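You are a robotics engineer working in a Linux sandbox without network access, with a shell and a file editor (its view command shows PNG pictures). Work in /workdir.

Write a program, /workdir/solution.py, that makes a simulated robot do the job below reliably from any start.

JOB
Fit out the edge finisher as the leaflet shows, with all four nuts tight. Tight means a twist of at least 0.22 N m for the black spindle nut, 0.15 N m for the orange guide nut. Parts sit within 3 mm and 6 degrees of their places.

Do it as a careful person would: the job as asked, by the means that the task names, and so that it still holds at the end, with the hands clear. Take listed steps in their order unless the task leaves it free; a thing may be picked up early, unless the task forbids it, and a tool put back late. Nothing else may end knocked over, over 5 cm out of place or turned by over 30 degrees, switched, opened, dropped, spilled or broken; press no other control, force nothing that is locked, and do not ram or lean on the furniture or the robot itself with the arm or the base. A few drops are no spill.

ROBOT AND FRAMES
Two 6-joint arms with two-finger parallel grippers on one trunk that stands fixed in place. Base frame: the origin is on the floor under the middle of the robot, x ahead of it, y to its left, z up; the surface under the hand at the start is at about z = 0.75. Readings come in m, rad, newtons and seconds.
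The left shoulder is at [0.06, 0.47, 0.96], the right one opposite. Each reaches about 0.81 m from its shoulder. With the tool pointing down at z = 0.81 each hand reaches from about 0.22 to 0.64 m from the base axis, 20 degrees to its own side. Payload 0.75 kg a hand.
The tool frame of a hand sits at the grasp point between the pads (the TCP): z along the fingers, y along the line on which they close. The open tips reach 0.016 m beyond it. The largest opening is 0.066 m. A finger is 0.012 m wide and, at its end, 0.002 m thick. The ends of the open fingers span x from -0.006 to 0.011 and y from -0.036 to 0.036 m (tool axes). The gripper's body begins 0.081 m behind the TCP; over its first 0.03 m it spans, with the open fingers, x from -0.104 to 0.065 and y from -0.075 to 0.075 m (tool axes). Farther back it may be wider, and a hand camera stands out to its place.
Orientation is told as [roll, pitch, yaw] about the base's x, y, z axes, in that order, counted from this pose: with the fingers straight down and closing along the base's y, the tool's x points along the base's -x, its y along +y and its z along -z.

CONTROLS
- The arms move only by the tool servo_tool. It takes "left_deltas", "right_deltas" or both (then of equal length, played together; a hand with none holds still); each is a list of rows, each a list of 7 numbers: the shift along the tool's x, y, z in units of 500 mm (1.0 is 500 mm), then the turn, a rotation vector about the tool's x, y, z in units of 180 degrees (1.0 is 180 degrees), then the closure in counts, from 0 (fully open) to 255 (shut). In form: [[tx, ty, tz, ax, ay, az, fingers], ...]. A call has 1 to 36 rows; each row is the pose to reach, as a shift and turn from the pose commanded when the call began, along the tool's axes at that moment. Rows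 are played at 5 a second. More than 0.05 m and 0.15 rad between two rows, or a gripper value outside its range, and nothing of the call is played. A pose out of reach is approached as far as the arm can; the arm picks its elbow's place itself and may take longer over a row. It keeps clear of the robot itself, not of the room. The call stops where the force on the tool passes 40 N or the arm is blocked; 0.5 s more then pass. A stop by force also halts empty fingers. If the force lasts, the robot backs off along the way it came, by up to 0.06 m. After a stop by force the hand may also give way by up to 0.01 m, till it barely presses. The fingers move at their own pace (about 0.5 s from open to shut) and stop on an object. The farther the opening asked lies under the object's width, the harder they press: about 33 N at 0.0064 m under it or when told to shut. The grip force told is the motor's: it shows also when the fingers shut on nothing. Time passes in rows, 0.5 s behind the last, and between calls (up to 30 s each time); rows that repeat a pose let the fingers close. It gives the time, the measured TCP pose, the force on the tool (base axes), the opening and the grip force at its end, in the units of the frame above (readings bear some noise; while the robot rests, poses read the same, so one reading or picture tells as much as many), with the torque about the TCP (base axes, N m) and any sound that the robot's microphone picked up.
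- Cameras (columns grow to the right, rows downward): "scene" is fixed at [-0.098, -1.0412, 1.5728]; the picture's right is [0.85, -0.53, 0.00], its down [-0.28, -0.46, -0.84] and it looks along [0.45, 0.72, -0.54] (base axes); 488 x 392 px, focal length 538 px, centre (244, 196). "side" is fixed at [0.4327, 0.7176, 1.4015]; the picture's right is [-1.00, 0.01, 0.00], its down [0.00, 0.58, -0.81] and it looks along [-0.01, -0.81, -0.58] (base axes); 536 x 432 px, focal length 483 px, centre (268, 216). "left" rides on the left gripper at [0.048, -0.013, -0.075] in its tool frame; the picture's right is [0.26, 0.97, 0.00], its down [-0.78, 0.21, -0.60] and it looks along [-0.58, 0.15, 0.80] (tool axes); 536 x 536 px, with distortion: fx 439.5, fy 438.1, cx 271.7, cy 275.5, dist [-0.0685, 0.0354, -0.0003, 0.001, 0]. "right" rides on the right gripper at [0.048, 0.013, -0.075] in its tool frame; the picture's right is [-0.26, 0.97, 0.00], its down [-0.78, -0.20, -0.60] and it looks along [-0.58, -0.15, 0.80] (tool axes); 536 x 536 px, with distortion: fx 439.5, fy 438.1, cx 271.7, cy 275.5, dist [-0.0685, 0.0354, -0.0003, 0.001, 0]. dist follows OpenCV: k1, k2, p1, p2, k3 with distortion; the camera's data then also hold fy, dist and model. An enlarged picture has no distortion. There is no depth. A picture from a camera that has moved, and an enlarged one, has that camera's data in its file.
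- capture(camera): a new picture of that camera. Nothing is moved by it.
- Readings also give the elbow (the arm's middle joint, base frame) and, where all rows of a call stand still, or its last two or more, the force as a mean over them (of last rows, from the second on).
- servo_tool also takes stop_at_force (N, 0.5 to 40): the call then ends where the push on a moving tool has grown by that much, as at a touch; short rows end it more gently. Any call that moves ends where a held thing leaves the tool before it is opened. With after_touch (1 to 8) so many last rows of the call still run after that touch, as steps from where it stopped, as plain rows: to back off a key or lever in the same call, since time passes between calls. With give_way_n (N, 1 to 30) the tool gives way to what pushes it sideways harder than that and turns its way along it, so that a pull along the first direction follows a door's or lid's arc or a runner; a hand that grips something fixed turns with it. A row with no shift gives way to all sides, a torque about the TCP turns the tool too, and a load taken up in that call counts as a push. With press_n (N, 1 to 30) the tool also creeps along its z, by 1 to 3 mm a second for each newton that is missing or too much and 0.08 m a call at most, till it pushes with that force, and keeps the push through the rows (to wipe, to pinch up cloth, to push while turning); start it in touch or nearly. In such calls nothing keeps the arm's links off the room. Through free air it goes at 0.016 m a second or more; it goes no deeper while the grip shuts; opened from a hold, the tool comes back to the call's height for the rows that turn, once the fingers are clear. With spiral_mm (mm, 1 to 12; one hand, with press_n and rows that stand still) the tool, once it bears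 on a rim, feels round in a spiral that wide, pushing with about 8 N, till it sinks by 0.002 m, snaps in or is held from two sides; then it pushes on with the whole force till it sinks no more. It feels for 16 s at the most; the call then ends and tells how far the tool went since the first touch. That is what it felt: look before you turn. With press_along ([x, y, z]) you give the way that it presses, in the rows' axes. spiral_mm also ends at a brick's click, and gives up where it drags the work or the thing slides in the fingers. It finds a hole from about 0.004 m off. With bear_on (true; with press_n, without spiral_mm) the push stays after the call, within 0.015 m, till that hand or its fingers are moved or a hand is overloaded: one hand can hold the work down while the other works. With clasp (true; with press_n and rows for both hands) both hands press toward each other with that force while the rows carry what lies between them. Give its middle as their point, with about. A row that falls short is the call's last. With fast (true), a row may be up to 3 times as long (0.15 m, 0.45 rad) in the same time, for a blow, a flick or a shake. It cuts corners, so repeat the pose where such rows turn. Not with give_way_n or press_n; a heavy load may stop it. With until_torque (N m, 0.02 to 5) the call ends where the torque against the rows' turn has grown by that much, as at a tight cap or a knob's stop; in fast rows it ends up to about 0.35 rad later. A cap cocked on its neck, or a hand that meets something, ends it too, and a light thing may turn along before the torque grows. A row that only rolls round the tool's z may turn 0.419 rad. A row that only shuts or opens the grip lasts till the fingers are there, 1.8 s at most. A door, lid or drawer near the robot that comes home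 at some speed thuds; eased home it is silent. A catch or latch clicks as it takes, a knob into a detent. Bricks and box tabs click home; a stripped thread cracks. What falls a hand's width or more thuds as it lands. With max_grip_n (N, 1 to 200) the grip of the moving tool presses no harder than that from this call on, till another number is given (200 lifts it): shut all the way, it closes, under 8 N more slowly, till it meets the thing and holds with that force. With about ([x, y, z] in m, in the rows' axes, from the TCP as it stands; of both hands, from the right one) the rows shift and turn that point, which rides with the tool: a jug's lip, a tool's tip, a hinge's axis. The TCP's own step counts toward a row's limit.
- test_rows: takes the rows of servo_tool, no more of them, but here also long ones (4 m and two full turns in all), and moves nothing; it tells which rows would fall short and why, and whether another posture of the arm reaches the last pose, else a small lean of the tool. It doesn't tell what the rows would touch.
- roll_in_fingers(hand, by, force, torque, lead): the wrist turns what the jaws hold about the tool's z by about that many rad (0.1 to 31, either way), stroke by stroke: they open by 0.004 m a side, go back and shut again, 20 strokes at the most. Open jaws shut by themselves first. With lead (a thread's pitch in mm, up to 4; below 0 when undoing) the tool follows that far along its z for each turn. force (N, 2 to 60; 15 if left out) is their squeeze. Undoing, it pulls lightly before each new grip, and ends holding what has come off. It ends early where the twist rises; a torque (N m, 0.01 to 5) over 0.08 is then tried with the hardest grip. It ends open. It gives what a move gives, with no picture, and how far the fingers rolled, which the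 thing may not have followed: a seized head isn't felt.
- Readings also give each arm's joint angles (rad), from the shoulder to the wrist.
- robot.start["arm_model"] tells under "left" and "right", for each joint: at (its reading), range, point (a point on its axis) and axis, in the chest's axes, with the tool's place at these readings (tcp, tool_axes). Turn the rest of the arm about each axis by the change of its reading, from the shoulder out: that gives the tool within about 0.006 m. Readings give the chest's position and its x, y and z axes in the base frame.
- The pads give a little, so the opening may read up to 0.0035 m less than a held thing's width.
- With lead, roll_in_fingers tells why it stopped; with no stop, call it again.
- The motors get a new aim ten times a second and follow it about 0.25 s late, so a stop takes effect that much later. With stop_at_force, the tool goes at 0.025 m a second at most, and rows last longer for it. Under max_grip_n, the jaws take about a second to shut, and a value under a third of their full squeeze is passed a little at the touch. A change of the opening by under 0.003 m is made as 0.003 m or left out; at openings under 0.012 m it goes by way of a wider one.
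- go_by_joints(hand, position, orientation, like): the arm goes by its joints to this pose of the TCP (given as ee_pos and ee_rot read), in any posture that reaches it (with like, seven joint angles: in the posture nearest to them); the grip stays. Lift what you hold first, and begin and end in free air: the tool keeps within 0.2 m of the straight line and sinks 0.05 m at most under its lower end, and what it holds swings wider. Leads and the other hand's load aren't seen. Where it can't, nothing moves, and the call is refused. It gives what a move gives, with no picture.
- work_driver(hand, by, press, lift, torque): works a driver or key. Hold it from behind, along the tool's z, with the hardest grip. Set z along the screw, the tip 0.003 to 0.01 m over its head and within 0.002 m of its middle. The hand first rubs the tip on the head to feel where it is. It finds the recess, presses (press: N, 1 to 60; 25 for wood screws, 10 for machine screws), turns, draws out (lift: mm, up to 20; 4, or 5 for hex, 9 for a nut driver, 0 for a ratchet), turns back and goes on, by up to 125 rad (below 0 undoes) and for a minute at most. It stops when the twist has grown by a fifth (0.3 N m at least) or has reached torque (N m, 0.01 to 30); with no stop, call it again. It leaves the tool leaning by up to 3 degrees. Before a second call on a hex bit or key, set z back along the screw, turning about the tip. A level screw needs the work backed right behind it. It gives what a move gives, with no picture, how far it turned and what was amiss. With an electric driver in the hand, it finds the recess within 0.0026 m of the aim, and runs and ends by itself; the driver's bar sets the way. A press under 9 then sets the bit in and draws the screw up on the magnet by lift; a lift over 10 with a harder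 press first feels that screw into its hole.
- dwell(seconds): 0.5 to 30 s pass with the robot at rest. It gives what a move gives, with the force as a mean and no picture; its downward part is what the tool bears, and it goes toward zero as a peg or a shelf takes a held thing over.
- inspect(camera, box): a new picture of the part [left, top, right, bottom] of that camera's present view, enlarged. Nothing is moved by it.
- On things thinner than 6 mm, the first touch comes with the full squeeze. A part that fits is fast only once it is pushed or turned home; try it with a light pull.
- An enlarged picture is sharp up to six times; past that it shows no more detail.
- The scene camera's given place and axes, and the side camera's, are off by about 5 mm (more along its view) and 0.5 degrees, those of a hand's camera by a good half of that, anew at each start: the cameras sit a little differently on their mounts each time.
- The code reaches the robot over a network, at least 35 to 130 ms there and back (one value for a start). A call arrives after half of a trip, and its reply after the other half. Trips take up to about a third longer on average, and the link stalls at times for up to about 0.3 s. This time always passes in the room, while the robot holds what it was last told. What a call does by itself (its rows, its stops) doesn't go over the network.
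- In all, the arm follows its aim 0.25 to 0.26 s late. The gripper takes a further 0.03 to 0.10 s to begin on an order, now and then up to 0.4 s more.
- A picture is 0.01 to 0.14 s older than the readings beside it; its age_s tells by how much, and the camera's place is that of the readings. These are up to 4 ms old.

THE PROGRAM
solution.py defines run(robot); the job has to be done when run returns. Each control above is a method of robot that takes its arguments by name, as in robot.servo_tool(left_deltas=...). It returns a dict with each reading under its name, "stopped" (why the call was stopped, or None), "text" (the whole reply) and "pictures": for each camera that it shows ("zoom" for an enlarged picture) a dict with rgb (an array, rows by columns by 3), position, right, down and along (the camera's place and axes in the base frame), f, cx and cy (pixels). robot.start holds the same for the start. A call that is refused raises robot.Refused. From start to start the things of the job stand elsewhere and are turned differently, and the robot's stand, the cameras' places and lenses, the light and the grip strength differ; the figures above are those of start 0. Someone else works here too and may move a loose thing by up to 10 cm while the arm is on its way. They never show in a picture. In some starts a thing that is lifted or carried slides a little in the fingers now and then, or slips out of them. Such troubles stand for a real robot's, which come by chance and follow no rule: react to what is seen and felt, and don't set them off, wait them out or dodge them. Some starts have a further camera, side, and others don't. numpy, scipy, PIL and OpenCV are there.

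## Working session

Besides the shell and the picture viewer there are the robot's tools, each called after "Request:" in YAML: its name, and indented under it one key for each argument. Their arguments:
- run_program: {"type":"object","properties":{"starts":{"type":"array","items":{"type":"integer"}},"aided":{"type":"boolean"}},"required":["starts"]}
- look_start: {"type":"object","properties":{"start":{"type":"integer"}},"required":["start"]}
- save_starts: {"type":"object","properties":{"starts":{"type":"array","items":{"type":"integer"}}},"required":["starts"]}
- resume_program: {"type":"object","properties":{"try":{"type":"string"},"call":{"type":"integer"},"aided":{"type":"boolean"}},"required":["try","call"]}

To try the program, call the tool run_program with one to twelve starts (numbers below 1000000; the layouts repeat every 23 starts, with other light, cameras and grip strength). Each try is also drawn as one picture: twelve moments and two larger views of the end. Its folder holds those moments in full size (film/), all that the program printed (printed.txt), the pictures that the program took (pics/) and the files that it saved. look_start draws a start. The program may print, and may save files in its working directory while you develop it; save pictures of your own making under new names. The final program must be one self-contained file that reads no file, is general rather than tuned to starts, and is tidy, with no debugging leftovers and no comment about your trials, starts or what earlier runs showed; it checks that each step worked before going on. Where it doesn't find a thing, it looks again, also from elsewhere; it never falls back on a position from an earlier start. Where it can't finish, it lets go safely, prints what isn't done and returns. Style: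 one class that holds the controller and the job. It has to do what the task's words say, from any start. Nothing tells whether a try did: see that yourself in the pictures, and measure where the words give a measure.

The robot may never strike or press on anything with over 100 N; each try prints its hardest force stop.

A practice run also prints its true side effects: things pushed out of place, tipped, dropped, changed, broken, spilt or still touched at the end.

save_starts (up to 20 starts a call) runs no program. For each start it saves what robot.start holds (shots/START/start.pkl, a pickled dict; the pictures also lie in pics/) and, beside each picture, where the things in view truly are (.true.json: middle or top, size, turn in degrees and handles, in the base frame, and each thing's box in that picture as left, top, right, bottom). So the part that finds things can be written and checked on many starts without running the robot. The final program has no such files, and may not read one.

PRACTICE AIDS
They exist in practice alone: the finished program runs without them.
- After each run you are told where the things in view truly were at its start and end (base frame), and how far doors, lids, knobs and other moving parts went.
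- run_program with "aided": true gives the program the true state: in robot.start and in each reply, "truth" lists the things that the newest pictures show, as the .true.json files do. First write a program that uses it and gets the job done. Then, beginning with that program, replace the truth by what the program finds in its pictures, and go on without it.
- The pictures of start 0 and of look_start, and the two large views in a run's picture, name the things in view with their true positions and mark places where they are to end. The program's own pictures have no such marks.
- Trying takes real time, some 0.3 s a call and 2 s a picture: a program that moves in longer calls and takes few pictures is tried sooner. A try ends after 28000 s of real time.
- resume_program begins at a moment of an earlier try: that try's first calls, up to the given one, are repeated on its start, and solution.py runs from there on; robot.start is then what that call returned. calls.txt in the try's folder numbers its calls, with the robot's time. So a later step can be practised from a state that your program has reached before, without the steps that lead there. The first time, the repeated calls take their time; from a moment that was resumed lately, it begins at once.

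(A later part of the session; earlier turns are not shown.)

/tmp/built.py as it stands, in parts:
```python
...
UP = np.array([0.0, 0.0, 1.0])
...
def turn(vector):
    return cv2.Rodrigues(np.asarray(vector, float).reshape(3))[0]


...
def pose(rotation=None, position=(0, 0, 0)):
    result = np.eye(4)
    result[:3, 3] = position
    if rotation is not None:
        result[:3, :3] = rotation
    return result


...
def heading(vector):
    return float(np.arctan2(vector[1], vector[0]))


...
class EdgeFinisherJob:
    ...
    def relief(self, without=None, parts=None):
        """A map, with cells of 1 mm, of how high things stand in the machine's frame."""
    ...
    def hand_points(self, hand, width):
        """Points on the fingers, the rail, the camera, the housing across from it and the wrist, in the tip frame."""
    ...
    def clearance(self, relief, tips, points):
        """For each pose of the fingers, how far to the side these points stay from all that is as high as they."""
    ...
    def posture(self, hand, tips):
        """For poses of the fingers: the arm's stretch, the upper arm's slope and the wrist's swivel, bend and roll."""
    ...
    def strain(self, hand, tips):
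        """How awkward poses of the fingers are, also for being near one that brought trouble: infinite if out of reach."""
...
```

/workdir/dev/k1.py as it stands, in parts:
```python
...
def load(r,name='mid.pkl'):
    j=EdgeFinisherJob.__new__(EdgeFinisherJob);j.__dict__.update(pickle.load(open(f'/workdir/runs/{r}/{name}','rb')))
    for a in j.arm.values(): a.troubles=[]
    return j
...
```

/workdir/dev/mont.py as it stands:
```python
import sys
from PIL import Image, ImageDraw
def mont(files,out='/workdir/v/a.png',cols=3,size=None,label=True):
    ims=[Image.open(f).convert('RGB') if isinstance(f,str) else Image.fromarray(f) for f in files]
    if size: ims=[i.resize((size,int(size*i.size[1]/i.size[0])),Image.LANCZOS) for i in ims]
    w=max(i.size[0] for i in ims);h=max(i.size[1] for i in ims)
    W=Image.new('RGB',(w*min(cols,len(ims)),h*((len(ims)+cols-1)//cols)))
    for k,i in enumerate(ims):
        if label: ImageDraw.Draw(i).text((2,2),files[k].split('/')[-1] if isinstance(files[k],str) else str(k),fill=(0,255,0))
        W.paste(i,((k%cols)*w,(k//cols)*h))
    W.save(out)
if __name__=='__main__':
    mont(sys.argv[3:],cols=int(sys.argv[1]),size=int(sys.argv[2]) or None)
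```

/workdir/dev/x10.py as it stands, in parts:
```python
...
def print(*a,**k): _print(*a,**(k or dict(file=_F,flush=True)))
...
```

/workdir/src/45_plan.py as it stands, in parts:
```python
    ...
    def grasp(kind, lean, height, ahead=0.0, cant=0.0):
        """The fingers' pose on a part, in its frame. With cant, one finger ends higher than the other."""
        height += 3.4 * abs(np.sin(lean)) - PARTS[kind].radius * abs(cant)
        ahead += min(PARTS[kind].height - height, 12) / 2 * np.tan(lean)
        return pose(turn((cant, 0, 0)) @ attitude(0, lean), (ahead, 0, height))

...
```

```bash
cd /workdir; sed -n '/#616/,/#760/p' runs/050_start18/o.txt | cut -c1-230; grep -nE "Setback|PLAN collar" runs/050_start18/o.txt | cut -c1-200
```

```text
#616 STOCK missing [] weakest [('orange nut', 2.47), ('orange nut', 2.49), ('collar', 2.61)]
#616 RESCUE rake collar right at [104. -58.] cost 7.2 lean 1.27 head 1.58 cant 0.00 [  -0. -120.    0.]
#616 PLAN guide right lean 0.60 z 5.4 from [-202.  -17.] yaw 1.61 w 42 c 3.5 to [104. -58. -52.] yaw -0.00 c 7.2 
#620    locate d [-0.  -1.7  0.2] [-0.1 -0.2 -0.1] share 0.85 at [-199.8  -16.5  -51.8] tilt [-0.1 -0.2] w 41.7 ([0.294, -0.158, 0.756], -88.0, 0)
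#631    see_hold d [-0.3 -0.3  1.2] [ 0.  -0.4  0.4] share 0.86 at [-199.2  -17.8  -29.3] tilt [ 0.4 -0.1] w 23.4 ([0.295, -0.159, 0.778], -88.0, 0)
#634    follow off move [-2.8 -0.3 -9.2] q2 0.97
#637    see_hold d [0.6 0.2 0. ] [0.  0.1 0.1] share 0.81 at [104.8 -55.5 101.8] tilt [  0.2 -54.9] w 23.4 ([0.599, -0.201, 0.902], -90.0, 107)
#639    rake d [ 0.3 -0.1  0. ] [ 0. -0. -0.] share 0.81 at [104.6 -58.1 -52. ] tilt [-0. -0.] w 23.4 ([0.599, -0.197, 0.754], -99.0, 0)
#650    see_hold d [-0.3 -0.2 -0.2] [ 0.   0.  -0.1] share 0.75 at [103.5 -85.8  57.7] tilt [  0.3 -54.8] w 23.4 ([0.598, -0.231, 0.858], -90.0, 107)
#652    rake d [-1.  -0.8 -0. ] [-0. -0.  0.] share 0.81 at [103.6 -89.  -52. ] tilt [-0.  0.] w 23.4 ([0.598, -0.228, 0.754], -105.0, 0)
#656    see_hold d [ 0.2 -0.  -0. ] [ 0.  0. -0.] share 0.81 at [ 106.3 -116.2   58.5] tilt [  0.  -54.7] w 23.4 ([0.601, -0.261, 0.859], -91.0, 107)
#658    rake d [0.3 0.5 0. ] [ 0.1  0.  -0. ] share 0.78 at [ 103.8 -118.5  -52. ] tilt [ 0.  -0.1] w 23.4 ([0.598, -0.258, 0.754], -105.0, 0)
#666    see_hold d [-0.1  0.1 -0. ] [ 0.  0. -0.] share 0.81 at [ 104.1 -144.6   56.6] tilt [  0.1 -54.8] w 23.4 ([0.599, -0.289, 0.857], -90.0, 107)
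#668    rake d [ 0.6  1.1 -0. ] [-0. -0. -0.] share 0.82 at [ 104.4 -147.4  -52. ] tilt [-0.  0.] w 23.4 ([0.599, -0.286, 0.754], -105.0, 0)
#683    see_hold d [-0.1  0.  -0.4] [0. 0. 0.] share 0.71 at [ 104.4 -173.8   56.5] tilt [ -0.1 -54.7] w 23.4 ([0.599, -0.318, 0.857], -90.0, 107)
#685    rake d [-1.3  1.3 -0.1] [-0.1 -0.   0. ] share 0.80 at [ 103.  -176.1  -52.1] tilt [-0.   0.1] w 23.4 ([0.598, -0.315, 0.754], -105.0, 0)
#692    see_hold d [ 0.5  0.5 -0.7] [ 0.1 -0.1  0.1] share 0.87 at [-200.9  -15.   -30. ] tilt [-0.2 -0.2] w 23.4 ([0.293, -0.156, 0.777], -88.0, 0)
#701    sink left 1.5 in 8 F [-9.0, -5.0, 19.0] [-198.9  -13.1  -51. ]
#701    let go at [-198.9  -13.1  -51. ] tilt [-0.  -0.4] F [-9.0, -5.0, 19.0]
#702    !! stopped in row 1 (right hand): the force on the tool passed its limit at 43 N (the readings are from after the stop); the commanded pose is now the measured one None
#715    follow off move [ 5.6 -4.9 -6.3] q2 0.51
#721    follow off move [ 2.  -6.7 -4.6] q2 0.48
#748 STOCK missing [] weakest [('orange nut', 2.46), ('orange nut', 2.49), ('black nut', 2.64)]
#748   now [array([ 103., -174.])]
#748 PLAN collar right lean 0.00 z 2.5 from [ 103. -174.] yaw -0.35 w 49 c 0.2 to [ 12. -50.  71.] yaw 0.17 c 0.1 
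#752    locate d [-0.3 -1.  -0.2] [ 0.   0.1 -0. ] share 0.80 at [ 102.4 -175.2  -52.2] tilt [ 0.1 -0. ] w 48.9 ([0.598, -0.315, 0.754], -105.0, 0)
#763    see_hold d [-0.1 -0.2 -0. ] [-0.   0.5  0. ] share 0.84 at [ 102.8 -175.1  -27.7] tilt [ 0.5 -0.3] w 30.9 ([0.598, -0.315, 0.78], -105.0, 0)
#769    see_hold d [ 0.1 -0.   0. ] [-0.2 -0.6 -0. ] share 0.82 at [ 11.8 -50.  102.9] tilt [-0.8 -0.1] w 30.9 ([0.507, -0.19, 0.91], -75.0, 1)
#771    sight [0. 0. 0.] [0. 0. 0.]
#780    sink left -1.1 in 5 F [4.0, 1.0, 2.0] [ 12.6 -49.7  85.9]
#782    see_hold d [-0.1  0.  -0.4] [0.  0.1 0. ] share 0.82 at [ 12.5 -49.7  85.5] tilt [0.2 0.2] w 30.9 ([0.507, -0.189, 0.892], -75.0, 0)
#787    sink left 0.4 in 4 F [-12.0, -8.0, -2.0] [ 12.5 -49.9  72.4]
#787    let go at [ 12.5 -49.9  72.4] tilt [0.6 0.6] F [-12.0, -8.0, -2.0]
#792    gauge d [ 0.3  0.  -0.5] [0.  0.1 0. ] share 0.76 at [ 12.5 -49.9  70.5] tilt [ 0.1 -0. ] w 49.8 ([0.507, -0.19, 0.877], -75.0, 0)
SAVED mid10.pkl at call 792
#792 PLAN black nut right lean 0.20 z 5.7 from [-199. -224.] yaw 1.75 w 52 c 1.9 to [12. 50. 70.] yaw 0.70 c 0.5 
#796    locate d [ 0.5 -1.1  0.2] [-0.  -0.1  0. ] share 0.77 at [-198.5 -223.5  -51.8] tilt [-0.  -0.1] w 52.8 ([0.296, -0.364, 0.758], 75.0, 0)
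#803    see_hold d [-0.5 -1.   0.9] [-0.2  0.1  0. ] share 0.81 at [-197.3 -223.1  -26.3] tilt [-0.1 -0. ] w 32.7 ([0.297, -0.363, 0.784], 76.0, 0)
#810    see_hold d [-0.3  0.2 -0.6] [-0.1  0.2  0. ] share 0.84 at [12.1 49.9 81.3] tilt [0.  0.1] w 32.7 ([0.507, -0.09, 0.891], 16.0, 0)
#812    sight [ 0.04 -0.54 -0.32] [-0.01 -0.    0.  ]
#821    sink left -0.1 in 4 F [8.0, 5.0, 8.0] [12.  49.6 69.1]
#823    see_hold d [ 0.   0.  -0.1] [0.  0.6 0. ] share 0.85 at [12.1 49.6 69. ] tilt [0.3 0.2] w 32.7 ([0.507, -0.09, 0.879], 16.0, 0)
#824       start_thread Tz -0.02 T [0.27, -0.27, 0.09] F [-12.0, -12.0, -0.0] yaw -0.50 w 32.4
#824    let go at [12.2 50.1 69.1] tilt [-0.1 -0.3] F [-12.0, -12.0, -0.0]
#826 STROKES right lean 0.2 [ 1.89 -0.51]
#839    gauge d [ 0.6  0.  -0.9] [-0.  0. -0.] share 0.82 at [12.6 50.4 68.2] tilt [0. 0.] w 46.5 ([0.507, -0.09, 0.879], -52.0, 0)
#841       stroke Tz -0.04 T [0.25, -0.16, 0.09] F [-14.0, -13.0, -0.0] yaw -0.49 w 32.7
#845    gauge d [0.5 0.2 0.3] [-0.  0. -0.] share 0.82 at [12.4 50.5 68.2] tilt [0. 0.] w 45.6 ([0.507, -0.09, 0.878], 169.0, 0)
#847       stroke Tz -0.04 T [0.23, -0.19, 0.09] F [-15.0, -12.0, -1.0] yaw -0.50 w 33.3
#851    gauge d [0.6 0.  0. ] [0.  0.1 0. ] share 0.81 at [12.6 50.4 67.5] tilt [0.1 0. ] w 46.5 ([0.507, -0.09, 0.877], 32.0, 0)
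#853       stroke Tz -0.08 T [0.16, -0.12, 0.11] F [-12.0, -13.0, 0.0] yaw -0.49 w 32.4
#857    gauge d [ 0.4 -0.1 -0. ] [ 0.   0.1 -0. ] share 0.79 at [12.6 50.1 66.9] tilt [0.1 0. ] w 46.5 ([0.507, -0.09, 0.877], -104.0, 0)
#859       stroke Tz -0.05 T [0.16, -0.15, 0.09] F [-11.0, -11.0, 0.0] yaw -0.49 w 33.3
#863    gauge d [ 0.6 -0.2 -0. ] [-0.   0.1  0. ] share 0.81 at [12.8 50.2 66.3] tilt [0.1 0.1] w 46.2 ([0.507, -0.09, 0.876], 119.0, 0)
#865       stroke Tz -0.09 T [0.02, -0.06, 0.1] F [-10.0, -10.0, -0.0] yaw -0.49 w 32.4
#869    gauge d [0.7 0.1 0.1] [-0.  0. -0.] share 0.81 at [12.6 50.5 65.9] tilt [0.  0.1] w 46.5 ([0.507, -0.09, 0.876], -15.0, 0)
#871       stroke Tz -0.00 T [0.27, -0.21, 0.06] F [-11.0, -11.0, 0.0] yaw -0.50 w 33.3
#875    gauge d [ 0.6 -0.   0.1] [-0.  0. -0.] share 0.81 at [12.7 50.4 65.3] tilt [0. 0.] w 46.2 ([0.507, -0.09, 0.875], -152.0, 0)
#877       stroke Tz -0.05 T [0.2, -0.18, 0.1] F [-12.0, -13.0, -0.0] yaw -0.49 w 32.4
#881    gauge d [ 0.6 -0.1  0.1] [-0. -0.  0.] share 0.80 at [12.7 50.3 64.8] tilt [-0.1  0. ] w 46.5 ([0.507, -0.09, 0.875], 75.0, 0)
#883       stroke Tz -0.03 T [0.15, -0.17, 0.07] F [-14.0, -13.0, 1.0] yaw -0.49 w 33.3
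#887    gauge d [ 0.5 -0.1 -0.2] [-0.1  0.   0. ] share 0.82 at [12.7 50.3 64. ] tilt [-0.   0.1] w 46.2 ([0.507, -0.09, 0.874], -62.0, 0)
#889       stroke Tz -0.07 T [0.01, 0.1, 0.06] F [-1.0, -2.0, 4.0] yaw -0.50 w 32.4
#893    gauge d [0.6 0.  0. ] [-0.   0.1  0. ] share 0.81 at [12.6 50.4 63.5] tilt [0.  0.1] w 46.5 ([0.507, -0.09, 0.874], 165.0, 0)
#895       stroke Tz -0.08 T [0.1, -0.15, 0.11] F [-14.0, -13.0, 1.0] yaw -0.49 w 33.3
#899    gauge d [ 0.4 -0.   0.1] [-0.  0. -0.] share 0.79 at [12.6 50.3 63. ] tilt [0. 0.] w 46.2 ([0.507, -0.09, 0.873], 27.0, 0)
#901       stroke Tz -0.05 T [0.04, -0.05, 0.06] F [-8.0, -7.0, -0.0] yaw -0.49 w 32.7
#907    gauge d [0.5 0.1 0.1] [-0.  0. -0.] share 0.81 at [12.5 50.4 62.5] tilt [0. 0.] w 46.5 ([0.507, -0.09, 0.872], -106.0, 0)
#909       stroke Tz -0.04 T [0.21, -0.18, 0.09] F [-13.0, -12.0, 1.0] yaw -0.49 w 33.3
#913    gauge d [ 0.4  0.1 -0.1] [-0.1  0.1 -0. ] share 0.80 at [12.5 50.3 61.8] tilt [0.  0.1] w 46.2 ([0.507, -0.09, 0.872], 116.0, 0)
#915       stroke Tz -0.06 T [0.14, -0.08, 0.09] F [-8.0, -7.0, 0.0] yaw -0.49 w 32.4
#919    gauge d [ 0.4 -0.3 -0.1] [0. 0. 0.] share 0.80 at [12.7 50.1 61.1] tilt [0. 0.] w 46.5 ([0.507, -0.09, 0.871], -15.0, 0)
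#921       stroke Tz -0.08 T [0.12, -0.15, 0.04] F [5.0, 4.0, -4.0] yaw 1.66 w 32.7
#922       stroke Tz 0.01 T [0.23, 0.07, 0.0] F [5.0, 3.0, -4.0] yaw 1.40 w 32.7
#923       stroke Tz -0.09 T [-0.13, -0.02, 0.08] F [11.0, 9.0, 0.0] yaw 1.16 w 32.7
#924       stroke Tz -0.03 T [0.04, 0.13, 0.05] F [9.0, 6.0, -1.0] yaw 0.91 w 32.7
#925       stroke Tz -0.02 T [0.25, -0.05, 0.04] F [-10.0, -9.0, -1.0] yaw 0.65 w 32.7
#926       stroke Tz 0.01 T [0.47, -0.01, 0.05] F [-13.0, -11.0, 0.0] yaw 0.40 w 32.7
#927       stroke Tz -0.05 T [-0.02, -0.03, 0.05] F [-11.0, -11.0, 0.0] yaw 0.16 w 32.7
#928       stroke Tz -0.00 T [0.46, -0.15, 0.08] F [-14.0, -14.0, -0.0] yaw -0.09 w 32.7
#929       stroke Tz -0.03 T [0.18, -0.05, 0.06] F [-4.0, -4.0, 2.0] yaw -0.35 w 32.7
#933    gauge d [ 0.6 -0.1 -0.1] [-0.  0. -0.] share 0.80 at [12.7 50.3 60.5] tilt [0. 0.] w 45.6 ([0.507, -0.09, 0.871], -144.0, 0)
#935       stroke Tz 0.07 T [-0.13, 0.55, 0.05] F [15.0, 10.0, 2.0] yaw 1.65 w 32.1
#936       stroke Tz 0.01 T [0.11, 0.54, 0.09] F [13.0, 8.0, 0.0] yaw 1.40 w 32.1
#937       stroke Tz 0.08 T [0.1, 0.54, 0.02] F [15.0, 10.0, 1.0] yaw 1.15 w 32.1
#938       stroke Tz -0.08 T [-0.3, 0.27, 0.1] F [13.0, 10.0, 0.0] yaw 0.91 w 32.1
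#939       stroke Tz -0.08 T [-0.27, 0.14, 0.07] F [7.0, 6.0, 0.0] yaw 0.66 w 32.1
#940       stroke Tz -0.04 T [0.3, -0.2, 0.07] F [-13.0, -11.0, 1.0] yaw 0.41 w 32.1
#941       stroke Tz -0.00 T [0.33, -0.08, 0.05] F [-10.0, -10.0, 0.0] yaw 0.15 w 32.1
#942       stroke Tz 0.01 T [0.49, -0.13, 0.07] F [-13.0, -12.0, 0.0] yaw -0.10 w 32.1
#943       stroke Tz -0.03 T [0.48, -0.22, 0.12] F [-12.0, -14.0, -0.0] yaw -0.34 w 32.1
#948    gauge d [ 0.3 -0.2  0.3] [ 0.   0.2 -0. ] share 0.79 at [12.5 50.1 60.3] tilt [0.1 0.1] w 45.9 ([0.507, -0.09, 0.87], 86.0, 0)
#950       stroke Tz -0.04 T [-0.04, 0.29, 0.1] F [15.0, 10.0, 1.0] yaw 1.66 w 32.4
#951       stroke Tz 0.04 T [-0.1, 0.52, 0.06] F [15.0, 9.0, 0.0] yaw 1.41 w 32.4
#952       stroke Tz -0.06 T [-0.07, 0.05, 0.07] F [14.0, 10.0, 0.0] yaw 1.16 w 32.4
#953       stroke Tz -0.01 T [0.23, 0.14, 0.05] F [8.0, 6.0, 0.0] yaw 0.90 w 32.4
#954       stroke Tz -0.05 T [0.08, -0.21, 0.04] F [-10.0, -8.0, -7.0] yaw 0.66 w 32.4
#955       stroke Tz -0.05 T [0.35, 0.05, 0.1] F [-14.0, -12.0, 0.0] yaw 0.41 w 32.1
#956       stroke Tz -0.14 T [0.04, -0.21, 0.15] F [-12.0, -10.0, -0.0] yaw 0.17 w 32.1
#957       stroke Tz -0.61 T [0.28, -0.21, 0.67] F [-12.0, -13.0, -0.0] yaw -0.05 w 32.1
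#958       stroke Tz -0.49 T [0.12, -0.11, 0.52] F [-11.0, -13.0, 0.0] yaw -0.18 w 32.7
#959       stroke Tz -0.27 T [0.18, -0.07, 0.31] F [-8.0, -9.0, 0.0] yaw -0.32 w 32.7
#960       stroke Tz -0.27 T [0.22, -0.11, 0.32] F [-13.0, -12.0, -0.0] yaw -0.43 w 32.7
#964    gauge d [ 0.6  0.1 -0.2] [-0.1  0.1 -0. ] share 0.78 at [12.6 50.5 59.8] tilt [0.  0.1] w 45.6 ([0.507, -0.09, 0.87], -20.0, 0)
#966       stroke Tz -0.35 T [-0.05, 0.44, 0.45] F [16.0, 11.0, 2.0] yaw 1.81 w 32.4
#967       stroke Tz -0.38 T [-0.09, 0.27, 0.45] F [17.0, 11.0, 0.0] yaw 1.69 w 32.7
#968       stroke Tz -0.22 T [-0.13, 0.33, 0.29] F [15.0, 10.0, 2.0] yaw 1.57 w 32.7
#969       stroke Tz -0.23 T [-0.01, 0.25, 0.28] F [13.0, 8.0, -1.0] yaw 1.44 w 32.1
#970       stroke Tz -0.58 T [-0.16, 0.13, 0.61] F [17.0, 11.0, -1.0] yaw 1.35 w 32.1
#974    gauge d [ 0.4 -0.  -0.1] [-0.1  0.1 -0. ] share 0.79 at [12.6 50.2 59.9] tilt [-0.   0.1] w 46.2 ([0.507, -0.09, 0.87], -26.0, 0)
#976       stroke Tz -0.39 T [-0.07, 0.28, 0.46] F [16.0, 10.0, 2.0] yaw 1.82 w 32.1
#977       stroke Tz -0.57 T [-0.08, 0.3, 0.65] F [15.0, 10.0, 1.0] yaw 1.71 w 32.1
#978       stroke Tz -0.55 T [-0.16, 0.27, 0.62] F [16.0, 10.0, 1.0] yaw 1.59 w 32.4
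SAVED mid11.pkl at call 980
#980 PLAN black nut left lean 0.20 z 5.7 from [ 31. 215.] yaw -0.70 w 52 c 0.5 to [-200.  148.  -52.] yaw -1.05 c 0.5 RELAY
#986    locate d [-0.4  0.1 -0. ] [-0.  0. -0.] share 0.84 at [ 31.  215.3 -52. ] tilt [0. 0.] w 51.9 ([0.526, 0.074, 0.758], 168.0, 0)
#995    see_hold d [0.5 0.7 0.9] [-0.1  0.3 -0. ] share 0.75 at [ 30.  217.1 -28.4] tilt [ 0.6 -0.4] w 32.7 ([0.525, 0.076, 0.781], 168.0, 1)
#1000    see_hold d [-0.4  0.1 -0.4] [0.  0.1 0. ] share 0.86 at [-201.2  149.2  -32.4] tilt [ 0.3 -0.5] w 32.7 ([0.294, 0.008, 0.777], 148.0, 0)
#1009    sink left 1.3 in 8 F [-5.0, 8.0, 10.0] [-198.6  146.2  -51.6]
#1009    let go at [-198.6  146.2  -51.6] tilt [-0.   0.5] F [-5.0, 8.0, 10.0]
#1011 PLAN black nut right lean 0.00 z 5.0 from [-199.  146.] yaw 1.05 w 52 c 0.0 to [ 12. -50.  90.] yaw 0.52 c 0.0 
#1017    locate d [-0.1 -0.8  0.1] [-0. -0.  0.] share 0.84 at [-198.   145.7  -51.9] tilt [-0. -0.] w 52.2 ([0.297, 0.005, 0.758], 148.0, 0)
#1027    see_hold d [0.  0.3 0.6] [ 0.  -0.1  0. ] share 0.84 at [-197.9  145.8  -26.5] tilt [0.2 0.1] w 32.7 ([0.297, 0.006, 0.784], 149.0, 0)
#1033    see_hold d [-0.1 -0.1  0.2] [-0.1 -0.1  0. ] share 0.73 at [ 11.7 -50.4 103.3] tilt [-0.2 -0.1] w 32.7 ([0.507, -0.19, 0.914], 118.0, 0)
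#1035    sight [0. 0. 0.] [0. 0. 0.]
#1045    sink left -0.6 in 3 F [6.0, 1.0, 3.0] [ 12.2 -50.4  88.9]
#1047    see_hold d [ 0.1 -0.2 -0.2] [-0.2 -0.4 -0. ] share 0.69 at [ 12.4 -50.4  88.7] tilt [-0.   0.1] w 32.7 ([0.507, -0.19, 0.899], 118.0, 0)
#1048       start_thread Tz -0.06 T [0.02, 0.21, 0.06] F [11.0, 6.0, -0.0] yaw -1.76 w 32.7
#1048    let go at [ 12.  -50.3  88.1] tilt [-0.1 -0.1] F [11.0, 6.0, -0.0]
#1050 STROKES right lean 0.0 [ 2.95 -1.85]
#1059    gauge d [0.  0.  0.4] [ 0.1  0.2 -0. ] share 0.74 at [ 12.2 -50.   88.4] tilt [ 0.2 -0. ] w 45.9 ([0.507, -0.19, 0.898], -14.0, 0)
#1062       stroke Tz -0.06 T [-0.08, 0.26, 0.06] F [13.0, 8.0, -1.0] yaw -1.84 w 33.3
#1067    gauge d [-0.2 -0.2 -0.4] [ 0.1  0.1 -0. ] share 0.72 at [ 12.1 -50.2  86.8] tilt [ 0.1 -0. ] w 46.2 ([0.507, -0.19, 0.897], 72.0, 0)
#1070       stroke Tz -0.10 T [0.04, -0.21, 0.1] F [0.0, 1.0, -2.0] yaw -1.83 w 33.3
#1075    gauge d [0.  0.1 0.1] [0.2 0.1 0. ] share 0.74 at [ 12.2 -49.9  85.9] tilt [ 0.2 -0.1] w 46.2 ([0.507, -0.19, 0.896], 158.0, 0)
#1078       stroke Tz -0.09 T [-0.1, 0.24, 0.09] F [11.0, 7.0, -0.0] yaw -1.83 w 32.7
#1087    gauge d [-0.1 -0.1  0. ] [ 0.1  0.1 -0. ] share 0.72 at [ 12.2 -50.1  84.7] tilt [0.1 0. ] w 45.6 ([0.507, -0.19, 0.895], -118.0, 0)
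#1090       stroke Tz -0.07 T [-0.06, 0.06, 0.07] F [7.0, 5.0, 1.0] yaw -1.84 w 32.4
#1095    gauge d [-0.1  0.  -0.1] [-0.   0.2 -0. ] share 0.71 at [ 12.1 -50.   83.5] tilt [0.2 0.1] w 46.5 ([0.507, -0.19, 0.894], -31.0, 0)
#1098       stroke Tz -0.08 T [-0.05, -0.05, 0.08] F [4.0, 4.0, -0.0] yaw -1.84 w 32.4
#1103    gauge d [ 0.  -0.1 -0. ] [ 0.1  0.1 -0. ] share 0.72 at [ 12.3 -50.1  82.3] tilt [ 0.2 -0. ] w 46.5 ([0.507, -0.19, 0.893], 58.0, 0)
#1106       stroke Tz -0.08 T [-0.01, 0.17, 0.08] F [12.0, 7.0, -0.0] yaw -1.84 w 32.4
#1112    gauge d [ 0.  -0.1  0.3] [ 0.   0.2 -0. ] share 0.71 at [ 12.2 -50.1  81.5] tilt [0.2 0.1] w 46.5 ([0.507, -0.19, 0.891], 149.0, 0)
#1114       stroke Tz -0.07 T [0.1, -0.28, 0.07] F [-10.0, -6.0, 0.0] yaw 0.87 w 32.4
#1119    gauge d [-0.1 -0.  -0. ] [0. 0. 0.] share 0.73 at [ 12.1 -50.1  80.9] tilt [ 0. -0.] w 46.5 ([0.507, -0.19, 0.891], 33.0, 0)
< truncated lines 146-188 >
...[-0.1  0.3 -0.2] share 0.86 at [-199.7  -12.4  -27.6] tilt [0.  0.3] w 23.1 ([0.295, -0.154, 0.78], -88.0, 0)
#1194    see_hold d [-0.3  0.2 -0.4] [ 0.   0.2 -0.1] share 0.83 at [-60.6  -0.6  34. ] tilt [-0.  0.] w 23.1 ([0.434, -0.142, 0.842], -90.0, 0)
#1196    sight [0. 0. 0.] [0. 0. 0.]
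#1202    sink left 0.4 in 4 F [4.0, 3.0, 0.0] [-59.6   1.3  19. ]
#1204    see_hold d [-0.5  0.4  0.5] [-0.3  0.4 -0.1] share 0.83 at [-60.    0.8  19.6] tilt [0.  0.8] w 23.1 ([0.435, -0.14, 0.827], -90.0, 0)
#1208    sink left -0.2 in 3 F [-0.0, 0.0, 2.0] [-60.1  -0.1   0.8]
#1208    let go at [-60.1  -0.1   0.8] tilt [0.  0.7] F [-0.0, 0.0, 2.0]
#1213    gauge d [-0.5  0.1  0.3] [-0.3  0.4  0.1] share 0.87 at [-59.9  -0.5   0.3] tilt [-0.3  0.4] w 42.0 ([0.435, -0.141, 0.808], -90.0, 0)
SAVED mid13.pkl at call 1213
#1213 PLAN orange nut right lean 0.10 z 5.3 from [-143. -161.] yaw 0.52 w 43 c 0.3 to [-60.  95.  22.] yaw 0.87 c 0.1 
#1218    locate d [ 0.8 -0.4  0.1] [-0.  -0.1 -0. ] share 0.81 at [-142.1 -160.5  -51.9] tilt [-0.1 -0. ] w 42.0 ([0.352, -0.301, 0.758], -148.0, 0)
#1226    see_hold d [-0.2 -0.3  1.1] [-0.8  0.1  0. ] share 0.84 at [-141.6 -160.7  -28.1] tilt [0.  0.9] w 23.7 ([0.353, -0.3, 0.782], -148.0, 1)
#1232    see_hold d [-0.2 -0.3 -0.4] [-0.2  0.2  0. ] share 0.84 at [-58.9  94.1  34.9] tilt [0.1 0.3] w 23.7 ([0.436, -0.046, 0.844], -128.0, 0)
#1234    sight [0. 0. 0.] [0. 0. 0.]
#1241    sink left 0.4 in 5 F [-1.0, 0.0, 6.0] [-59.6  95.3  21.5]
#1243    see_hold d [-0.   0.  -0.5] [ 0.   0.1 -0. ] share 0.84 at [-59.6  95.3  21. ] tilt [0.4 0.6] w 23.7 ([0.435, -0.044, 0.831], -128.0, 0)
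#1244       start_thread Tz -0.02 T [0.12, -0.21, 0.05] F [-12.0, -12.0, -1.0] yaw -1.41 w 23.7
#1244    let go at [-60.   95.3  18. ] tilt [0.1 0.3] F [-12.0, -12.0, -1.0]
#1246 STROKES right lean 0.0 [ 3.23 -1.57]
#1258    gauge d [ 0.3  0.3 -0.3] [0.1 0.1 0. ] share 0.79 at [-59.8  95.4  17.7] tilt [ 0.1 -0. ] w 36.9 ([0.435, -0.045, 0.828], 102.0, 0)
#1261       stroke Tz -0.04 T [-0.03, -0.08, 0.04] F [11.0, 12.0, -3.0] yaw -1.55 w 23.7
#1267    gauge d [-0.1  0.3 -0.3] [0.1 0.  0. ] share 0.82 at [-60.1  95.1  16.7] tilt [ 0.1 -0.1] w 36.9 ([0.435, -0.045, 0.827], -165.0, 0)
#1270       stroke Tz -0.05 T [-0.12, 0.0, 0.06] F [5.0, 5.0, 0.0] yaw -1.55 w 23.7
#1275    gauge d [-0.1  0.1 -0.1] [ 0.1  0.1 -0. ] share 0.80 at [-59.9  95.   16. ] tilt [ 0.1 -0. ] w 36.9 ([0.435, -0.045, 0.826], -75.0, 0)
#1278       stroke Tz -0.05 T [-0.1, 0.29, 0.05] F [12.0, 13.0, 0.0] yaw -1.55 w 23.7
#1286    gauge d [-0.1  0.1  0.1] [ 0.1 -0.   0. ] share 0.78 at [-60.   95.   15.3] tilt [ 0.1 -0.1] w 36.9 ([0.435, -0.045, 0.825], 15.0, 0)
#1289       stroke Tz -0.06 T [-0.13, 0.21, 0.06] F [13.0, 13.0, 0.0] yaw -1.55 w 23.7
#1295    gauge d [-0.1  0.   0.1] [ 0. -0.  0.] share 0.75 at [-59.9  95.   14.7] tilt [ 0. -0.] w 36.9 ([0.435, -0.045, 0.825], 105.0, 0)
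#1298       stroke Tz -0.05 T [-0.06, 0.29, 0.05] F [12.0, 14.0, 0.0] yaw -1.55 w 23.7
#1303    gauge d [-0.   0.2  0.1] [0.1 0.1 0. ] share 0.77 at [-60.   95.1  13.9] tilt [0.1 0. ] w 36.9 ([0.435, -0.045, 0.824], -165.0, 0)
#1306       stroke Tz -0.07 T [0.08, -0.17, 0.07] F [-3.0, -3.0, -4.0] yaw -1.55 w 23.7
#1311    gauge d [0.1 0.1 0.1] [0. 0. 0.] share 0.80 at [-59.8  95.1  13.3] tilt [0. 0.] w 36.9 ([0.435, -0.045, 0.823], -75.0, 0)
#1313       stroke Tz -0.06 T [0.27, -0.21, 0.05] F [-12.0, -13.0, -0.0] yaw 3.00 w 23.4
#1314       stroke Tz -0.07 T [0.08, 0.16, 0.06] F [-11.0, -10.0, 0.0] yaw 2.75 w 23.4
#1315       stroke Tz -0.04 T [0.03, 0.06, 0.04] F [-3.0, 0.0, 2.0] yaw 2.50 w 23.4
#1316       stroke Tz -0.04 T [0.04, -0.06, 0.04] F [-9.0, -9.0, 0.0] yaw 2.25 w 23.4
#1317       stroke Tz -0.04 T [0.17, -0.07, 0.03] F [-6.0, -6.0, -1.0] yaw 2.01 w 23.4
#1318       stroke Tz -0.03 T [-0.24, 0.29, 0.04] F [5.0, 6.0, 8.0] yaw 1.75 w 23.4
#1319       stroke Tz -0.03 T [-0.12, 0.26, 0.03] F [4.0, 6.0, -1.0] yaw 1.50 w 23.4
#1320       stroke Tz -0.02 T [0.19, -0.34, 0.02] F [-10.0, -10.0, -0.0] yaw 1.25 w 23.4
#1321       stroke Tz -0.05 T [-0.07, -0.06, 0.05] F [-4.0, -2.0, 1.0] yaw 1.00 w 23.4
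#1322       stroke Tz -0.02 T [-0.19, 0.15, 0.03] F [14.0, 15.0, -2.0] yaw 0.75 w 23.4
#1323       stroke Tz 0.00 T [-0.01, -0.18, 0.0] F [9.0, 11.0, -1.0] yaw 0.50 w 23.4
#1324       stroke Tz -0.04 T [0.17, -0.14, 0.04] F [-6.0, -4.0, -2.0] yaw 0.25 w 23.4
#1325       stroke Tz -0.04 T [-0.1, -0.08, 0.05] F [10.0, 11.0, -0.0] yaw -0.00 w 23.4
#1326       stroke Tz -0.04 T [-0.31, 0.11, 0.05] F [13.0, 17.0, 0.0] yaw -0.25 w 23.4
#1327       stroke Tz -0.06 T [-0.05, -0.2, 0.07] F [8.0, 9.0, -1.0] yaw -0.50 w 23.4
#1328       stroke Tz -0.02 T [-0.19, 0.1, 0.03] F [10.0, 12.0, -1.0] yaw -0.75 w 23.4
#1329       stroke Tz -0.04 T [-0.26, 0.34, 0.05] F [12.0, 11.0, -0.0] yaw -1.00 w 23.4
#1330       stroke Tz -0.04 T [-0.21, 0.38, 0.04] F [12.0, 13.0, -1.0] yaw -1.25 w 23.4
#1331       stroke Tz -0.03 T [0.11, -0.2, 0.03] F [-2.0, -1.0, -2.0] yaw -1.50 w 23.4
#1336    gauge d [0.1 0.4 0. ] [ 0.1 -0.   0. ] share 0.81 at [-60.1  95.3  12.5] tilt [ 0.1 -0.1] w 37.2 ([0.435, -0.045, 0.822], 18.0, 0)
#1338       stroke Tz -0.03 T [-0.16, 0.25, 0.03] F [2.0, 2.0, 10.0] yaw 3.00 w 23.4
#1339       stroke Tz 0.02 T [-0.34, 0.16, -0.01] F [3.0, 3.0, 11.0] yaw 2.75 w 23.4
#1340       stroke Tz -0.02 T [-0.12, 0.01, 0.03] F [-7.0, -8.0, 1.0] yaw 2.50 w 23.4
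#1341       stroke Tz -0.04 T [0.11, 0.01, 0.03] F [-5.0, -6.0, 2.0] yaw 2.25 w 23.4
#1342       stroke Tz -0.01 T [-0.32, 0.26, 0.02] F [8.0, 8.0, 12.0] yaw 2.00 w 23.4
#1343       stroke Tz -0.05 T [0.23, -0.24, 0.04] F [-9.0, -10.0, 0.0] yaw 1.75 w 23.4
#1344       stroke Tz -0.02 T [-0.3, 0.23, 0.03] F [2.0, 1.0, 6.0] yaw 1.51 w 23.4
#1345       stroke Tz -0.05 T [-0.23, 0.18, 0.06] F [3.0, 3.0, 6.0] yaw 1.25 w 23.4
#1346       stroke Tz -0.07 T [0.19, 0.09, 0.06] F [-11.0, -11.0, 1.0] yaw 1.00 w 23.4
#1347       stroke Tz -0.10 T [0.07, -0.19, 0.1] F [-13.0, -14.0, 2.0] yaw 0.75 w 23.4
#1348       stroke Tz -0.18 T [-0.31, 0.04, 0.19] F [12.0, 15.0, 0.0] yaw 0.51 w 23.4
#1349       stroke Tz -0.24 T [0.2, -0.19, 0.24] F [-11.0, -11.0, 0.0] yaw 0.40 w 23.4
#1350       stroke Tz -0.33 T [-0.03, 0.13, 0.33] F [1.0, 2.0, 6.0] yaw 0.28 w 23.4
#1351       stroke Tz -0.43 T [0.02, -0.04, 0.43] F [6.0, 6.0, 3.0] yaw 0.17 w 23.4
#1356    gauge d [ 0.2 -0.1 -0.1] [0.1 0.1 0. ] share 0.75 at [-59.5  95.1  11.9] tilt [ 0.1 -0. ] w 37.5 ([0.435, -0.045, 0.822], -152.0, 0)
#1358       stroke Tz -0.29 T [0.22, -0.06, 0.28] F [-7.0, -8.0, -0.0] yaw -3.14 w 23.7
#1359       stroke Tz -0.20 T [0.28, -0.1, 0.19] F [-10.0, -12.0, -0.0] yaw 3.02 w 23.7
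#1360       stroke Tz -0.14 T [-0.07, -0.1, 0.15] F [-4.0, -5.0, 1.0] yaw 2.90 w 23.4
#1361       stroke Tz -0.33 T [-0.23, 0.2, 0.34] F [8.0, 7.0, 7.0] yaw 2.79 w 23.4
#1362       stroke Tz -0.40 T [-0.06, 0.12, 0.4] F [-7.0, -8.0, 2.0] yaw 2.67 w 23.7
#1367    gauge d [0.1 0.2 0. ] [0.1 0.  0. ] share 0.75 at [-59.9  95.2  12. ] tilt [ 0.1 -0. ] w 36.6 ([0.435, -0.045, 0.822], -155.0, 0)
#1369       stroke Tz -0.32 T [-0.11, 0.21, 0.32] F [7.0, 8.0, 3.0] yaw -3.13 w 23.7
#1370       stroke Tz -0.21 T [0.03, -0.1, 0.21] F [-7.0, -8.0, 1.0] yaw 3.03 w 23.7
#1371       stroke Tz -0.11 T [0.09, -0.25, 0.11] F [-10.0, -13.0, 1.0] yaw 2.90 w 23.4
#1372       stroke Tz -0.21 T [-0.28, 0.13, 0.22] F [8.0, 10.0, 8.0] yaw 2.79 w 23.4
#1373       stroke Tz -0.39 T [-0.16, 0.18, 0.39] F [0.0, -1.0, 5.0] yaw 2.67 w 23.4
SAVED mid14.pkl at call 1375
#1375 PLAN orange nut right lean 0.20 z 5.7 from [-207.  243.] yaw 1.22 w 43 c 1.1 to [-60. -95.  22.] yaw 0.52 c 0.5 
#1379    locate d [-0.2 -0.2  0.2] [-0.  -0.1 -0. ] share 0.78 at [-206.9  242.4  -51.8] tilt [-0.1 -0.1] w 42.6 ([0.288, 0.102, 0.758], 44.0, 0)
#1388    see_hold d [ 1.7 -0.6  1.7] [ 0.1 -0.2 -0. ] share 0.85 at [-204.9  241.9  -26.5] tilt [0.1 0. ] w 23.7 ([0.29, 0.102, 0.783], 44.0, 0)
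#1395    see_hold d [-0.1  0.1 -0.2] [-0. -0. -0.] share 0.85 at [-60.2 -94.2  34.5] tilt [-0.8 -0.4] w 23.7 ([0.435, -0.234, 0.844], 4.0, 1)
#1397    sight [ 0.31 -0.11 -0.19] [ 0.03  0.01 -0.06]
#1405    sink left -0.4 in 4 F [-6.0, -3.0, 1.0] [-60.  -95.1  20.5]
#1407    see_hold d [ 0.4 -0.   0.1] [-0.   0.2  0. ] share 0.85 at [-59.7 -94.9  20.6] tilt [0.6 0.2] w 23.7 ([0.435, -0.235, 0.83], 4.0, 0)
#1408       start_thread Tz -0.01 T [0.06, -0.39, 0.08] F [-9.0, -5.0, -1.0] yaw -1.77 w 23.7
#1408    let go at [-60.1 -94.8  18.2] tilt [ 0.1 -0. ] F [-9.0, -5.0, -1.0]
#1410 STROKES right lean 0.0 [ 2.95 -1.85]
#1420    gauge d [ 0.3 -0.  -0.2] [ 0.  0. -0.] share 0.75 at [-59.5 -94.9  18. ] tilt [ 0. -0.] w 36.6 ([0.435, -0.235, 0.828], -126.0, 0)
#1423       stroke Tz -0.04 T [-0.03, 0.29, 0.04] F [4.0, 3.0, -2.0] yaw -1.84 w 23.7
#1428    gauge d [ 0.2  0.  -0.2] [ 0.1 -0.   0. ] share 0.77 at [-59.6 -94.9  17.1] tilt [ 0.1 -0.1] w 36.9 ([0.435, -0.235, 0.827], -33.0, 0)
#1431       stroke Tz -0.04 T [-0.04, 0.08, 0.04] F [6.0, 3.0, -0.0] yaw -1.84 w 23.7
#1440    gauge d [-0.   0.  -0.1] [ 0.   0.1 -0. ] share 0.73 at [-59.8 -95.   16.4] tilt [0.1 0. ] w 36.9 ([0.435, -0.235, 0.826], 58.0, 0)
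#1443       stroke Tz -0.08 T [-0.07, 0.2, 0.08] F [5.0, 3.0, -2.0] yaw -1.84 w 23.7
#1448    gauge d [-0.1 -0.1 -0.2] [ 0.   0.1 -0. ] share 0.75 at [-59.9 -95.2  15.4] tilt [0.1 0. ] w 36.9 ([0.435, -0.235, 0.825], 149.0, 0)
#1451       stroke Tz -0.07 T [-0.06, 0.1, 0.07] F [6.0, 4.0, -0.0] yaw -1.84 w 23.7
#1456    gauge d [ 0.3 -0.   0.1] [0.1 0.  0. ] share 0.76 at [-59.5 -94.9  14.8] tilt [ 0.1 -0.1] w 36.9 ([0.435, -0.235, 0.825], -121.0, 0)
#1459       stroke Tz -0.08 T [-0.15, 0.15, 0.09] F [7.0, 4.0, 0.0] yaw -1.84 w 23.7
#1464    gauge d [0.2 0.1 0.2] [0.  0.1 0. ] share 0.72 at [-59.7 -94.8  14.2] tilt [0.1 0. ] w 36.9 ([0.435, -0.235, 0.824], -31.0, 0)
#1467       stroke Tz -0.07 T [-0.06, -0.05, 0.07] F [4.0, 2.0, -0.0] yaw -1.84 w 23.7
#1472    gauge d [0.2 0.2 0.1] [-0.1  0.1  0. ] share 0.74 at [-59.7 -94.7  13.5] tilt [0.  0.1] w 36.9 ([0.435, -0.235, 0.823], 59.0, 0)
#1474       stroke Tz -0.04 T [-0.24, 0.1, 0.05] F [-7.0, -2.0, -0.0] yaw 2.72 w 23.4
#1475       stroke Tz -0.04 T [0.02, 0.21, 0.04] F [-7.0, -3.0, 0.0] yaw 2.46 w 23.4
#1476       stroke Tz -0.04 T [-0.15, 0.23, 0.05] F [-8.0, -4.0, 4.0] yaw 2.21 w 23.4
#1477       stroke Tz -0.04 T [-0.19, 0.14, 0.05] F [-3.0, -2.0, 4.0] yaw 1.96 w 23.4
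#1478       stroke Tz 0.02 T [0.17, -0.14, -0.03] F [-12.0, -5.0, 2.0] yaw 1.71 w 23.4
#1479       stroke Tz -0.07 T [-0.01, -0.05, 0.07] F [-8.0, -4.0, 2.0] yaw 1.47 w 23.4
#1480       stroke Tz -0.07 T [-0.05, -0.17, 0.07] F [-11.0, -6.0, 2.0] yaw 1.22 w 23.4
#1481       stroke Tz -0.03 T [0.01, 0.14, 0.03] F [-4.0, -1.0, -0.0] yaw 0.96 w 23.4
#1482       stroke Tz -0.03 T [0.04, 0.16, 0.03] F [-3.0, -1.0, 0.0] yaw 0.71 w 23.4
#1483       stroke Tz -0.07 T [-0.06, 0.24, 0.07] F [3.0, 4.0, 4.0] yaw 0.47 w 23.4
#1484       stroke Tz 0.01 T [-0.03, -0.22, -0.01] F [0.0, -0.0, 4.0] yaw 0.21 w 23.4
#1485       stroke Tz -0.04 T [-0.11, 0.16, 0.04] F [5.0, 3.0, 6.0] yaw -0.04 w 23.4
#1486       stroke Tz -0.04 T [-0.19, -0.15, 0.05] F [2.0, 3.0, 1.0] yaw -0.29 w 23.4
#1487       stroke Tz -0.06 T [-0.34, 0.22, 0.08] F [6.0, 4.0, 0.0] yaw -0.54 w 23.4
#1488       stroke Tz -0.06 T [-0.1, 0.1, 0.06] F [5.0, 4.0, -0.0] yaw -0.79 w 23.4
#1489       stroke Tz -0.03 T [-0.07, 0.07, 0.03] F [6.0, 4.0, 0.0] yaw -1.04 w 23.4
#1490       stroke Tz -0.05 T [0.12, -0.2, 0.05] F [2.0, 1.0, 0.0] yaw -1.28 w 23.4
#1491       stroke Tz -0.01 T [-0.13, 0.42, 0.01] F [9.0, 4.0, 0.0] yaw -1.54 w 23.4
#1492       stroke Tz -0.08 T [0.04, -0.27, 0.08] F [3.0, 2.0, 0.0] yaw -1.78 w 23.4
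#1497    gauge d [ 0.   0.1 -0.2] [ 0.1 -0.   0. ] share 0.75 at [-59.8 -94.9  12.5] tilt [ 0.  -0.1] w 37.2 ([0.435, -0.235, 0.822], 151.0, 0)
#1499       stroke Tz -0.08 T [0.08, -0.27, 0.08] F [-9.0, -4.0, 1.0] yaw 2.72 w 23.4
#1500       stroke Tz -0.00 T [-0.19, 0.19, 0.01] F [-9.0, -4.0, 2.0] yaw 2.46 w 23.4
#1501       stroke Tz -0.04 T [-0.07, -0.13, 0.04] F [-7.0, -4.0, 4.0] yaw 2.21 w 23.4
#1502       stroke Tz 0.00 T [0.16, -0.04, -0.01] F [-9.0, -5.0, 1.0] yaw 1.96 w 23.4
#1503       stroke Tz 0.01 T [-0.06, 0.13, -0.01] F [-7.0, -4.0, 2.0] yaw 1.71 w 23.4
#1504       stroke Tz -0.03 T [-0.18, 0.39, 0.04] F [-7.0, -3.0, 4.0] yaw 1.47 w 23.4
#1505       stroke Tz -0.06 T [-0.06, -0.22, 0.06] F [-12.0, -6.0, 3.0] yaw 1.21 w 23.4
#1506       stroke Tz -0.12 T [-0.05, 0.31, 0.12] F [-1.0, 0.0, 2.0] yaw 0.96 w 23.4
#1507       stroke Tz -0.02 T [0.06, -0.07, 0.02] F [-6.0, -3.0, 2.0] yaw 0.71 w 23.4
#1508       stroke Tz -0.08 T [-0.02, -0.02, 0.08] F [-4.0, -1.0, -1.0] yaw 0.46 w 23.4
#1509       stroke Tz -0.06 T [-0.06, 0.3, 0.06] F [7.0, 5.0, 6.0] yaw 0.21 w 23.4
#1510       stroke Tz -0.13 T [-0.03, 0.05, 0.13] F [7.0, 3.0, -0.0] yaw -0.03 w 23.4
#1511       stroke Tz -0.33 T [-0.21, 0.16, 0.34] F [9.0, 6.0, -0.0] yaw -0.27 w 23.4
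#1512       stroke Tz -0.37 T [-0.1, 0.24, 0.37] F [9.0, 4.0, 1.0] yaw -0.38 w 23.4
#1513       stroke Tz -0.39 T [-0.17, 0.23, 0.4] F [8.0, 5.0, 0.0] yaw -0.50 w 23.7
#1520    gauge d [-0.2  0.3 -0. ] [0. 0. 0.] share 0.77 at [-60.1 -94.8  12. ] tilt [0. 0.] w 36.6 ([0.435, -0.235, 0.822], -37.0, 0)
#1522       stroke Tz -0.06 T [0.23, -0.16, 0.05] F [-7.0, -5.0, -0.0] yaw 2.84 w 23.4
#1523       stroke Tz -0.23 T [-0.01, -0.06, 0.23] F [-9.0, -6.0, 4.0] yaw 2.74 w 23.4
#1524       stroke Tz -0.32 T [-0.17, 0.17, 0.33] F [2.0, -0.0, 10.0] yaw 2.63 w 23.7
#1525       stroke Tz -0.28 T [0.04, -0.1, 0.28] F [-1.0, -2.0, 5.0] yaw 2.50 w 23.7
#1529    gauge d [0.2 0.1 0.1] [0.1 0.  0. ] share 0.74 at [-59.7 -94.8  12.1] tilt [ 0.  -0.1] w 36.9 ([0.435, -0.235, 0.822], -38.0, 0)
#1531       stroke Tz -0.13 T [-0.18, 0.08, 0.14] F [-1.0, 0.0, 6.0] yaw 2.85 w 23.4
#1532       stroke Tz -0.27 T [-0.16, 0.13, 0.28] F [-4.0, -3.0, 2.0] yaw 2.74 w 23.4
#1533       stroke Tz -0.37 T [0.1, -0.08, 0.37] F [-7.0, -5.0, -1.0] yaw 2.63 w 23.7
#1534       stroke Tz -0.27 T [-0.06, 0.12, 0.27] F [-4.0, -4.0, 2.0] yaw 2.50 w 23.7
SAVED mid15.pkl at call 1536
The edge finisher is fitted out and its four nuts are tight.
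follow errors mean [-0.02 -0.01  0.04] sd [0.92 0.92 1.72] 582
overtravel [[0.6, 1.6, 3.3, 4.0], [0.5, 2.0, 4.1, 5.3]]
28:#193 PLAN collar right lean 0.20 z 3.2 from [-162.  157.] yaw 1.05 w 50 c 0.5 to [12. 50.  0.] yaw 0.70 c 0.5 
39:#230 PLAN collar right lean -0.15 z 3.0 from [-189. -289.] yaw 0.17 w 50 c 0.3 to [ 12. -50.   5.] yaw 1.75 c 3.2 
104:#487 PLAN collar left lean 0.00 z 2.5 from [-48. 327.] yaw -0.70 w 50 c 0.0 to [-159.  197.  -52.] yaw -1.05 c 0.0 RELAY
110:#516 PLAN collar right lean 0.20 z 3.2 from [-156.  193.] yaw 1.05 w 50 c 0.5 to [12. 50. 51.] yaw 0.70 c 0.5 
121:Setback: there is no room to take the collar to where it is needed.
153:#748 PLAN collar right lean 0.00 z 2.5 from [ 103. -174.] yaw -0.35 w 49 c 0.2 to [ 12. -50.  71.] yaw 0.17 c 0.1 
```

```bash
cd /workdir/dev; cat off.py | head -20; cat > k7.py <<'E'
from k1 import *
j=load('050_start19');p=[q for q in j.loose if q.kind=='drum'][0];print(p.place[:3,3],j.machine[:3,3],heading(j.machine[:,0]))
rel=j.relief(p)
best=[]
for h in (30,34,36,38):
 for lean in np.arange(.3,1.0,.04):
  for ahead in (-6,-3,0,3,6,9):
   for cant in (-.4,-.3,-.2,-.1,0,.1,.2,.3,.4):
    g=j.grasp('drum',lean,h,ahead,cant)
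    yaws=np.arange(-1.7,.6,.05)
    tips=np.array([j.machine@pose(turn(UP*y),p.place[:3,3])@g for y in yaws])
    st=j.strain('left',tips);ok=np.isfinite(st)
    if not ok.any(): continue
    room=j.clearance(rel,tips[ok],j.hand_points('left',2*(21.4+3)))
    k=room.argmax();best.append((room[k],st[ok][k],h,lean,ahead,cant,yaws[ok][k],j.posture('left',tips[ok][k])[0]))
best=np.array(best)
for h in (30,34,36,38):
    b=best[best[:,2]==h];print(b[np.argsort(-b[:,0]+b[:,1]*.3)[:5]])
E
python3 k7.py
```

```text
import sys,pickle,glob,types,numpy as np,cv2,time,json
sys.path.insert(0,'/workdir/dev')
from mont import mont
np.set_printoptions(linewidth=200,suppress=True,precision=2)
_src=''.join(open(f).read() for f in sorted(glob.glob('/workdir/src/[0-8]*.py')))
open('/tmp/built.py','w').write(_src)
exec(compile(_src,'/tmp/built.py','exec'))
def job(start):
    return EdgeFinisherJob(SimpleNamespace(start=start,Refused=Exception))
def shot(s): return pickle.load(open(f'/workdir/shots/{s}/start.pkl','rb'))
def rdir(r): return glob.glob(f'/workdir/runs/{r:03d}_*')[0] if isinstance(r,int) else f'/workdir/runs/{r}'
def runlog(r): return pickle.load(open(rdir(r)+'/log.pkl','rb'))
def runstate(r): return pickle.load(open(rdir(r)+'/state.pkl','rb'))
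def overlay(j,view,rel,edges,scale=1):
    pts,tan,pol=edges(inverse(rel)[:3,3]);seen,px,n=j.project_edges(view,rel,pts,tan);ok=j.in_sight(view,seen,px)
    im=cv2.resize(view.rgb.astype('u1'),None,fx=scale,fy=scale,interpolation=cv2.INTER_CUBIC)
    for p in px[ok]: cv2.circle(im,tuple(((p+.5)*scale).astype(int).tolist()),1,(0,255,0),-1)
    return im
def at(j,L,i):
    while 'left_ee_pos' not in L[i][2]: i-=1
[108.74  95.54 -52.  ] [547.51  12.33 801.88] 0.003970396309580905
[[  4.11   3.86  30.     0.46   9.    -0.4   -0.1  591.28]
 [  2.32   0.78  30.     0.5    9.    -0.4   -0.05 583.53]
 [  2.32   1.97  30.     0.46   6.    -0.4   -0.1  588.51]
 [  2.72   4.97  30.     0.42   6.    -0.4   -0.05 592.96]
 [  1.32   0.33  30.     0.54   9.    -0.4   -0.05 577.86]]
[[  6.12   5.21  34.     0.46   9.    -0.4   -0.15 593.35]
 [  4.72   2.7   34.     0.46   6.    -0.4   -0.15 590.52]
 [  3.72   1.27  34.     0.5    9.    -0.4   -0.15 586.88]
 [  3.12   0.47  34.     0.54   9.    -0.4   -0.15 580.67]
 [  3.32   1.14  34.     0.54   9.    -0.3   -0.15 586.77]]
[[  6.12   1.99  36.     0.5    9.    -0.4   -0.2  589.05]
 [  5.32   1.51  36.     0.54   9.    -0.3   -0.25 588.66]
 [  6.12   4.81  36.     0.46   9.    -0.4   -0.15 593.34]
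 [  5.51   3.21  36.     0.54   9.    -0.2   -0.25 592.94]
 [  4.71   0.84  36.     0.54   6.    -0.3   -0.2  584.51]]
[[  8.51   3.15  38.     0.5    9.    -0.4   -0.25 591.26]
 [  7.52   5.21  38.     0.5    9.    -0.3   -0.25 594.92]
 [  6.92   3.78  38.     0.46   6.    -0.4   -0.2  592.64]
 [  5.91   0.99  38.     0.5    6.    -0.4   -0.2  585.88]
 [  6.31   2.66  38.     0.5    6.    -0.3   -0.25 592.02]]
```

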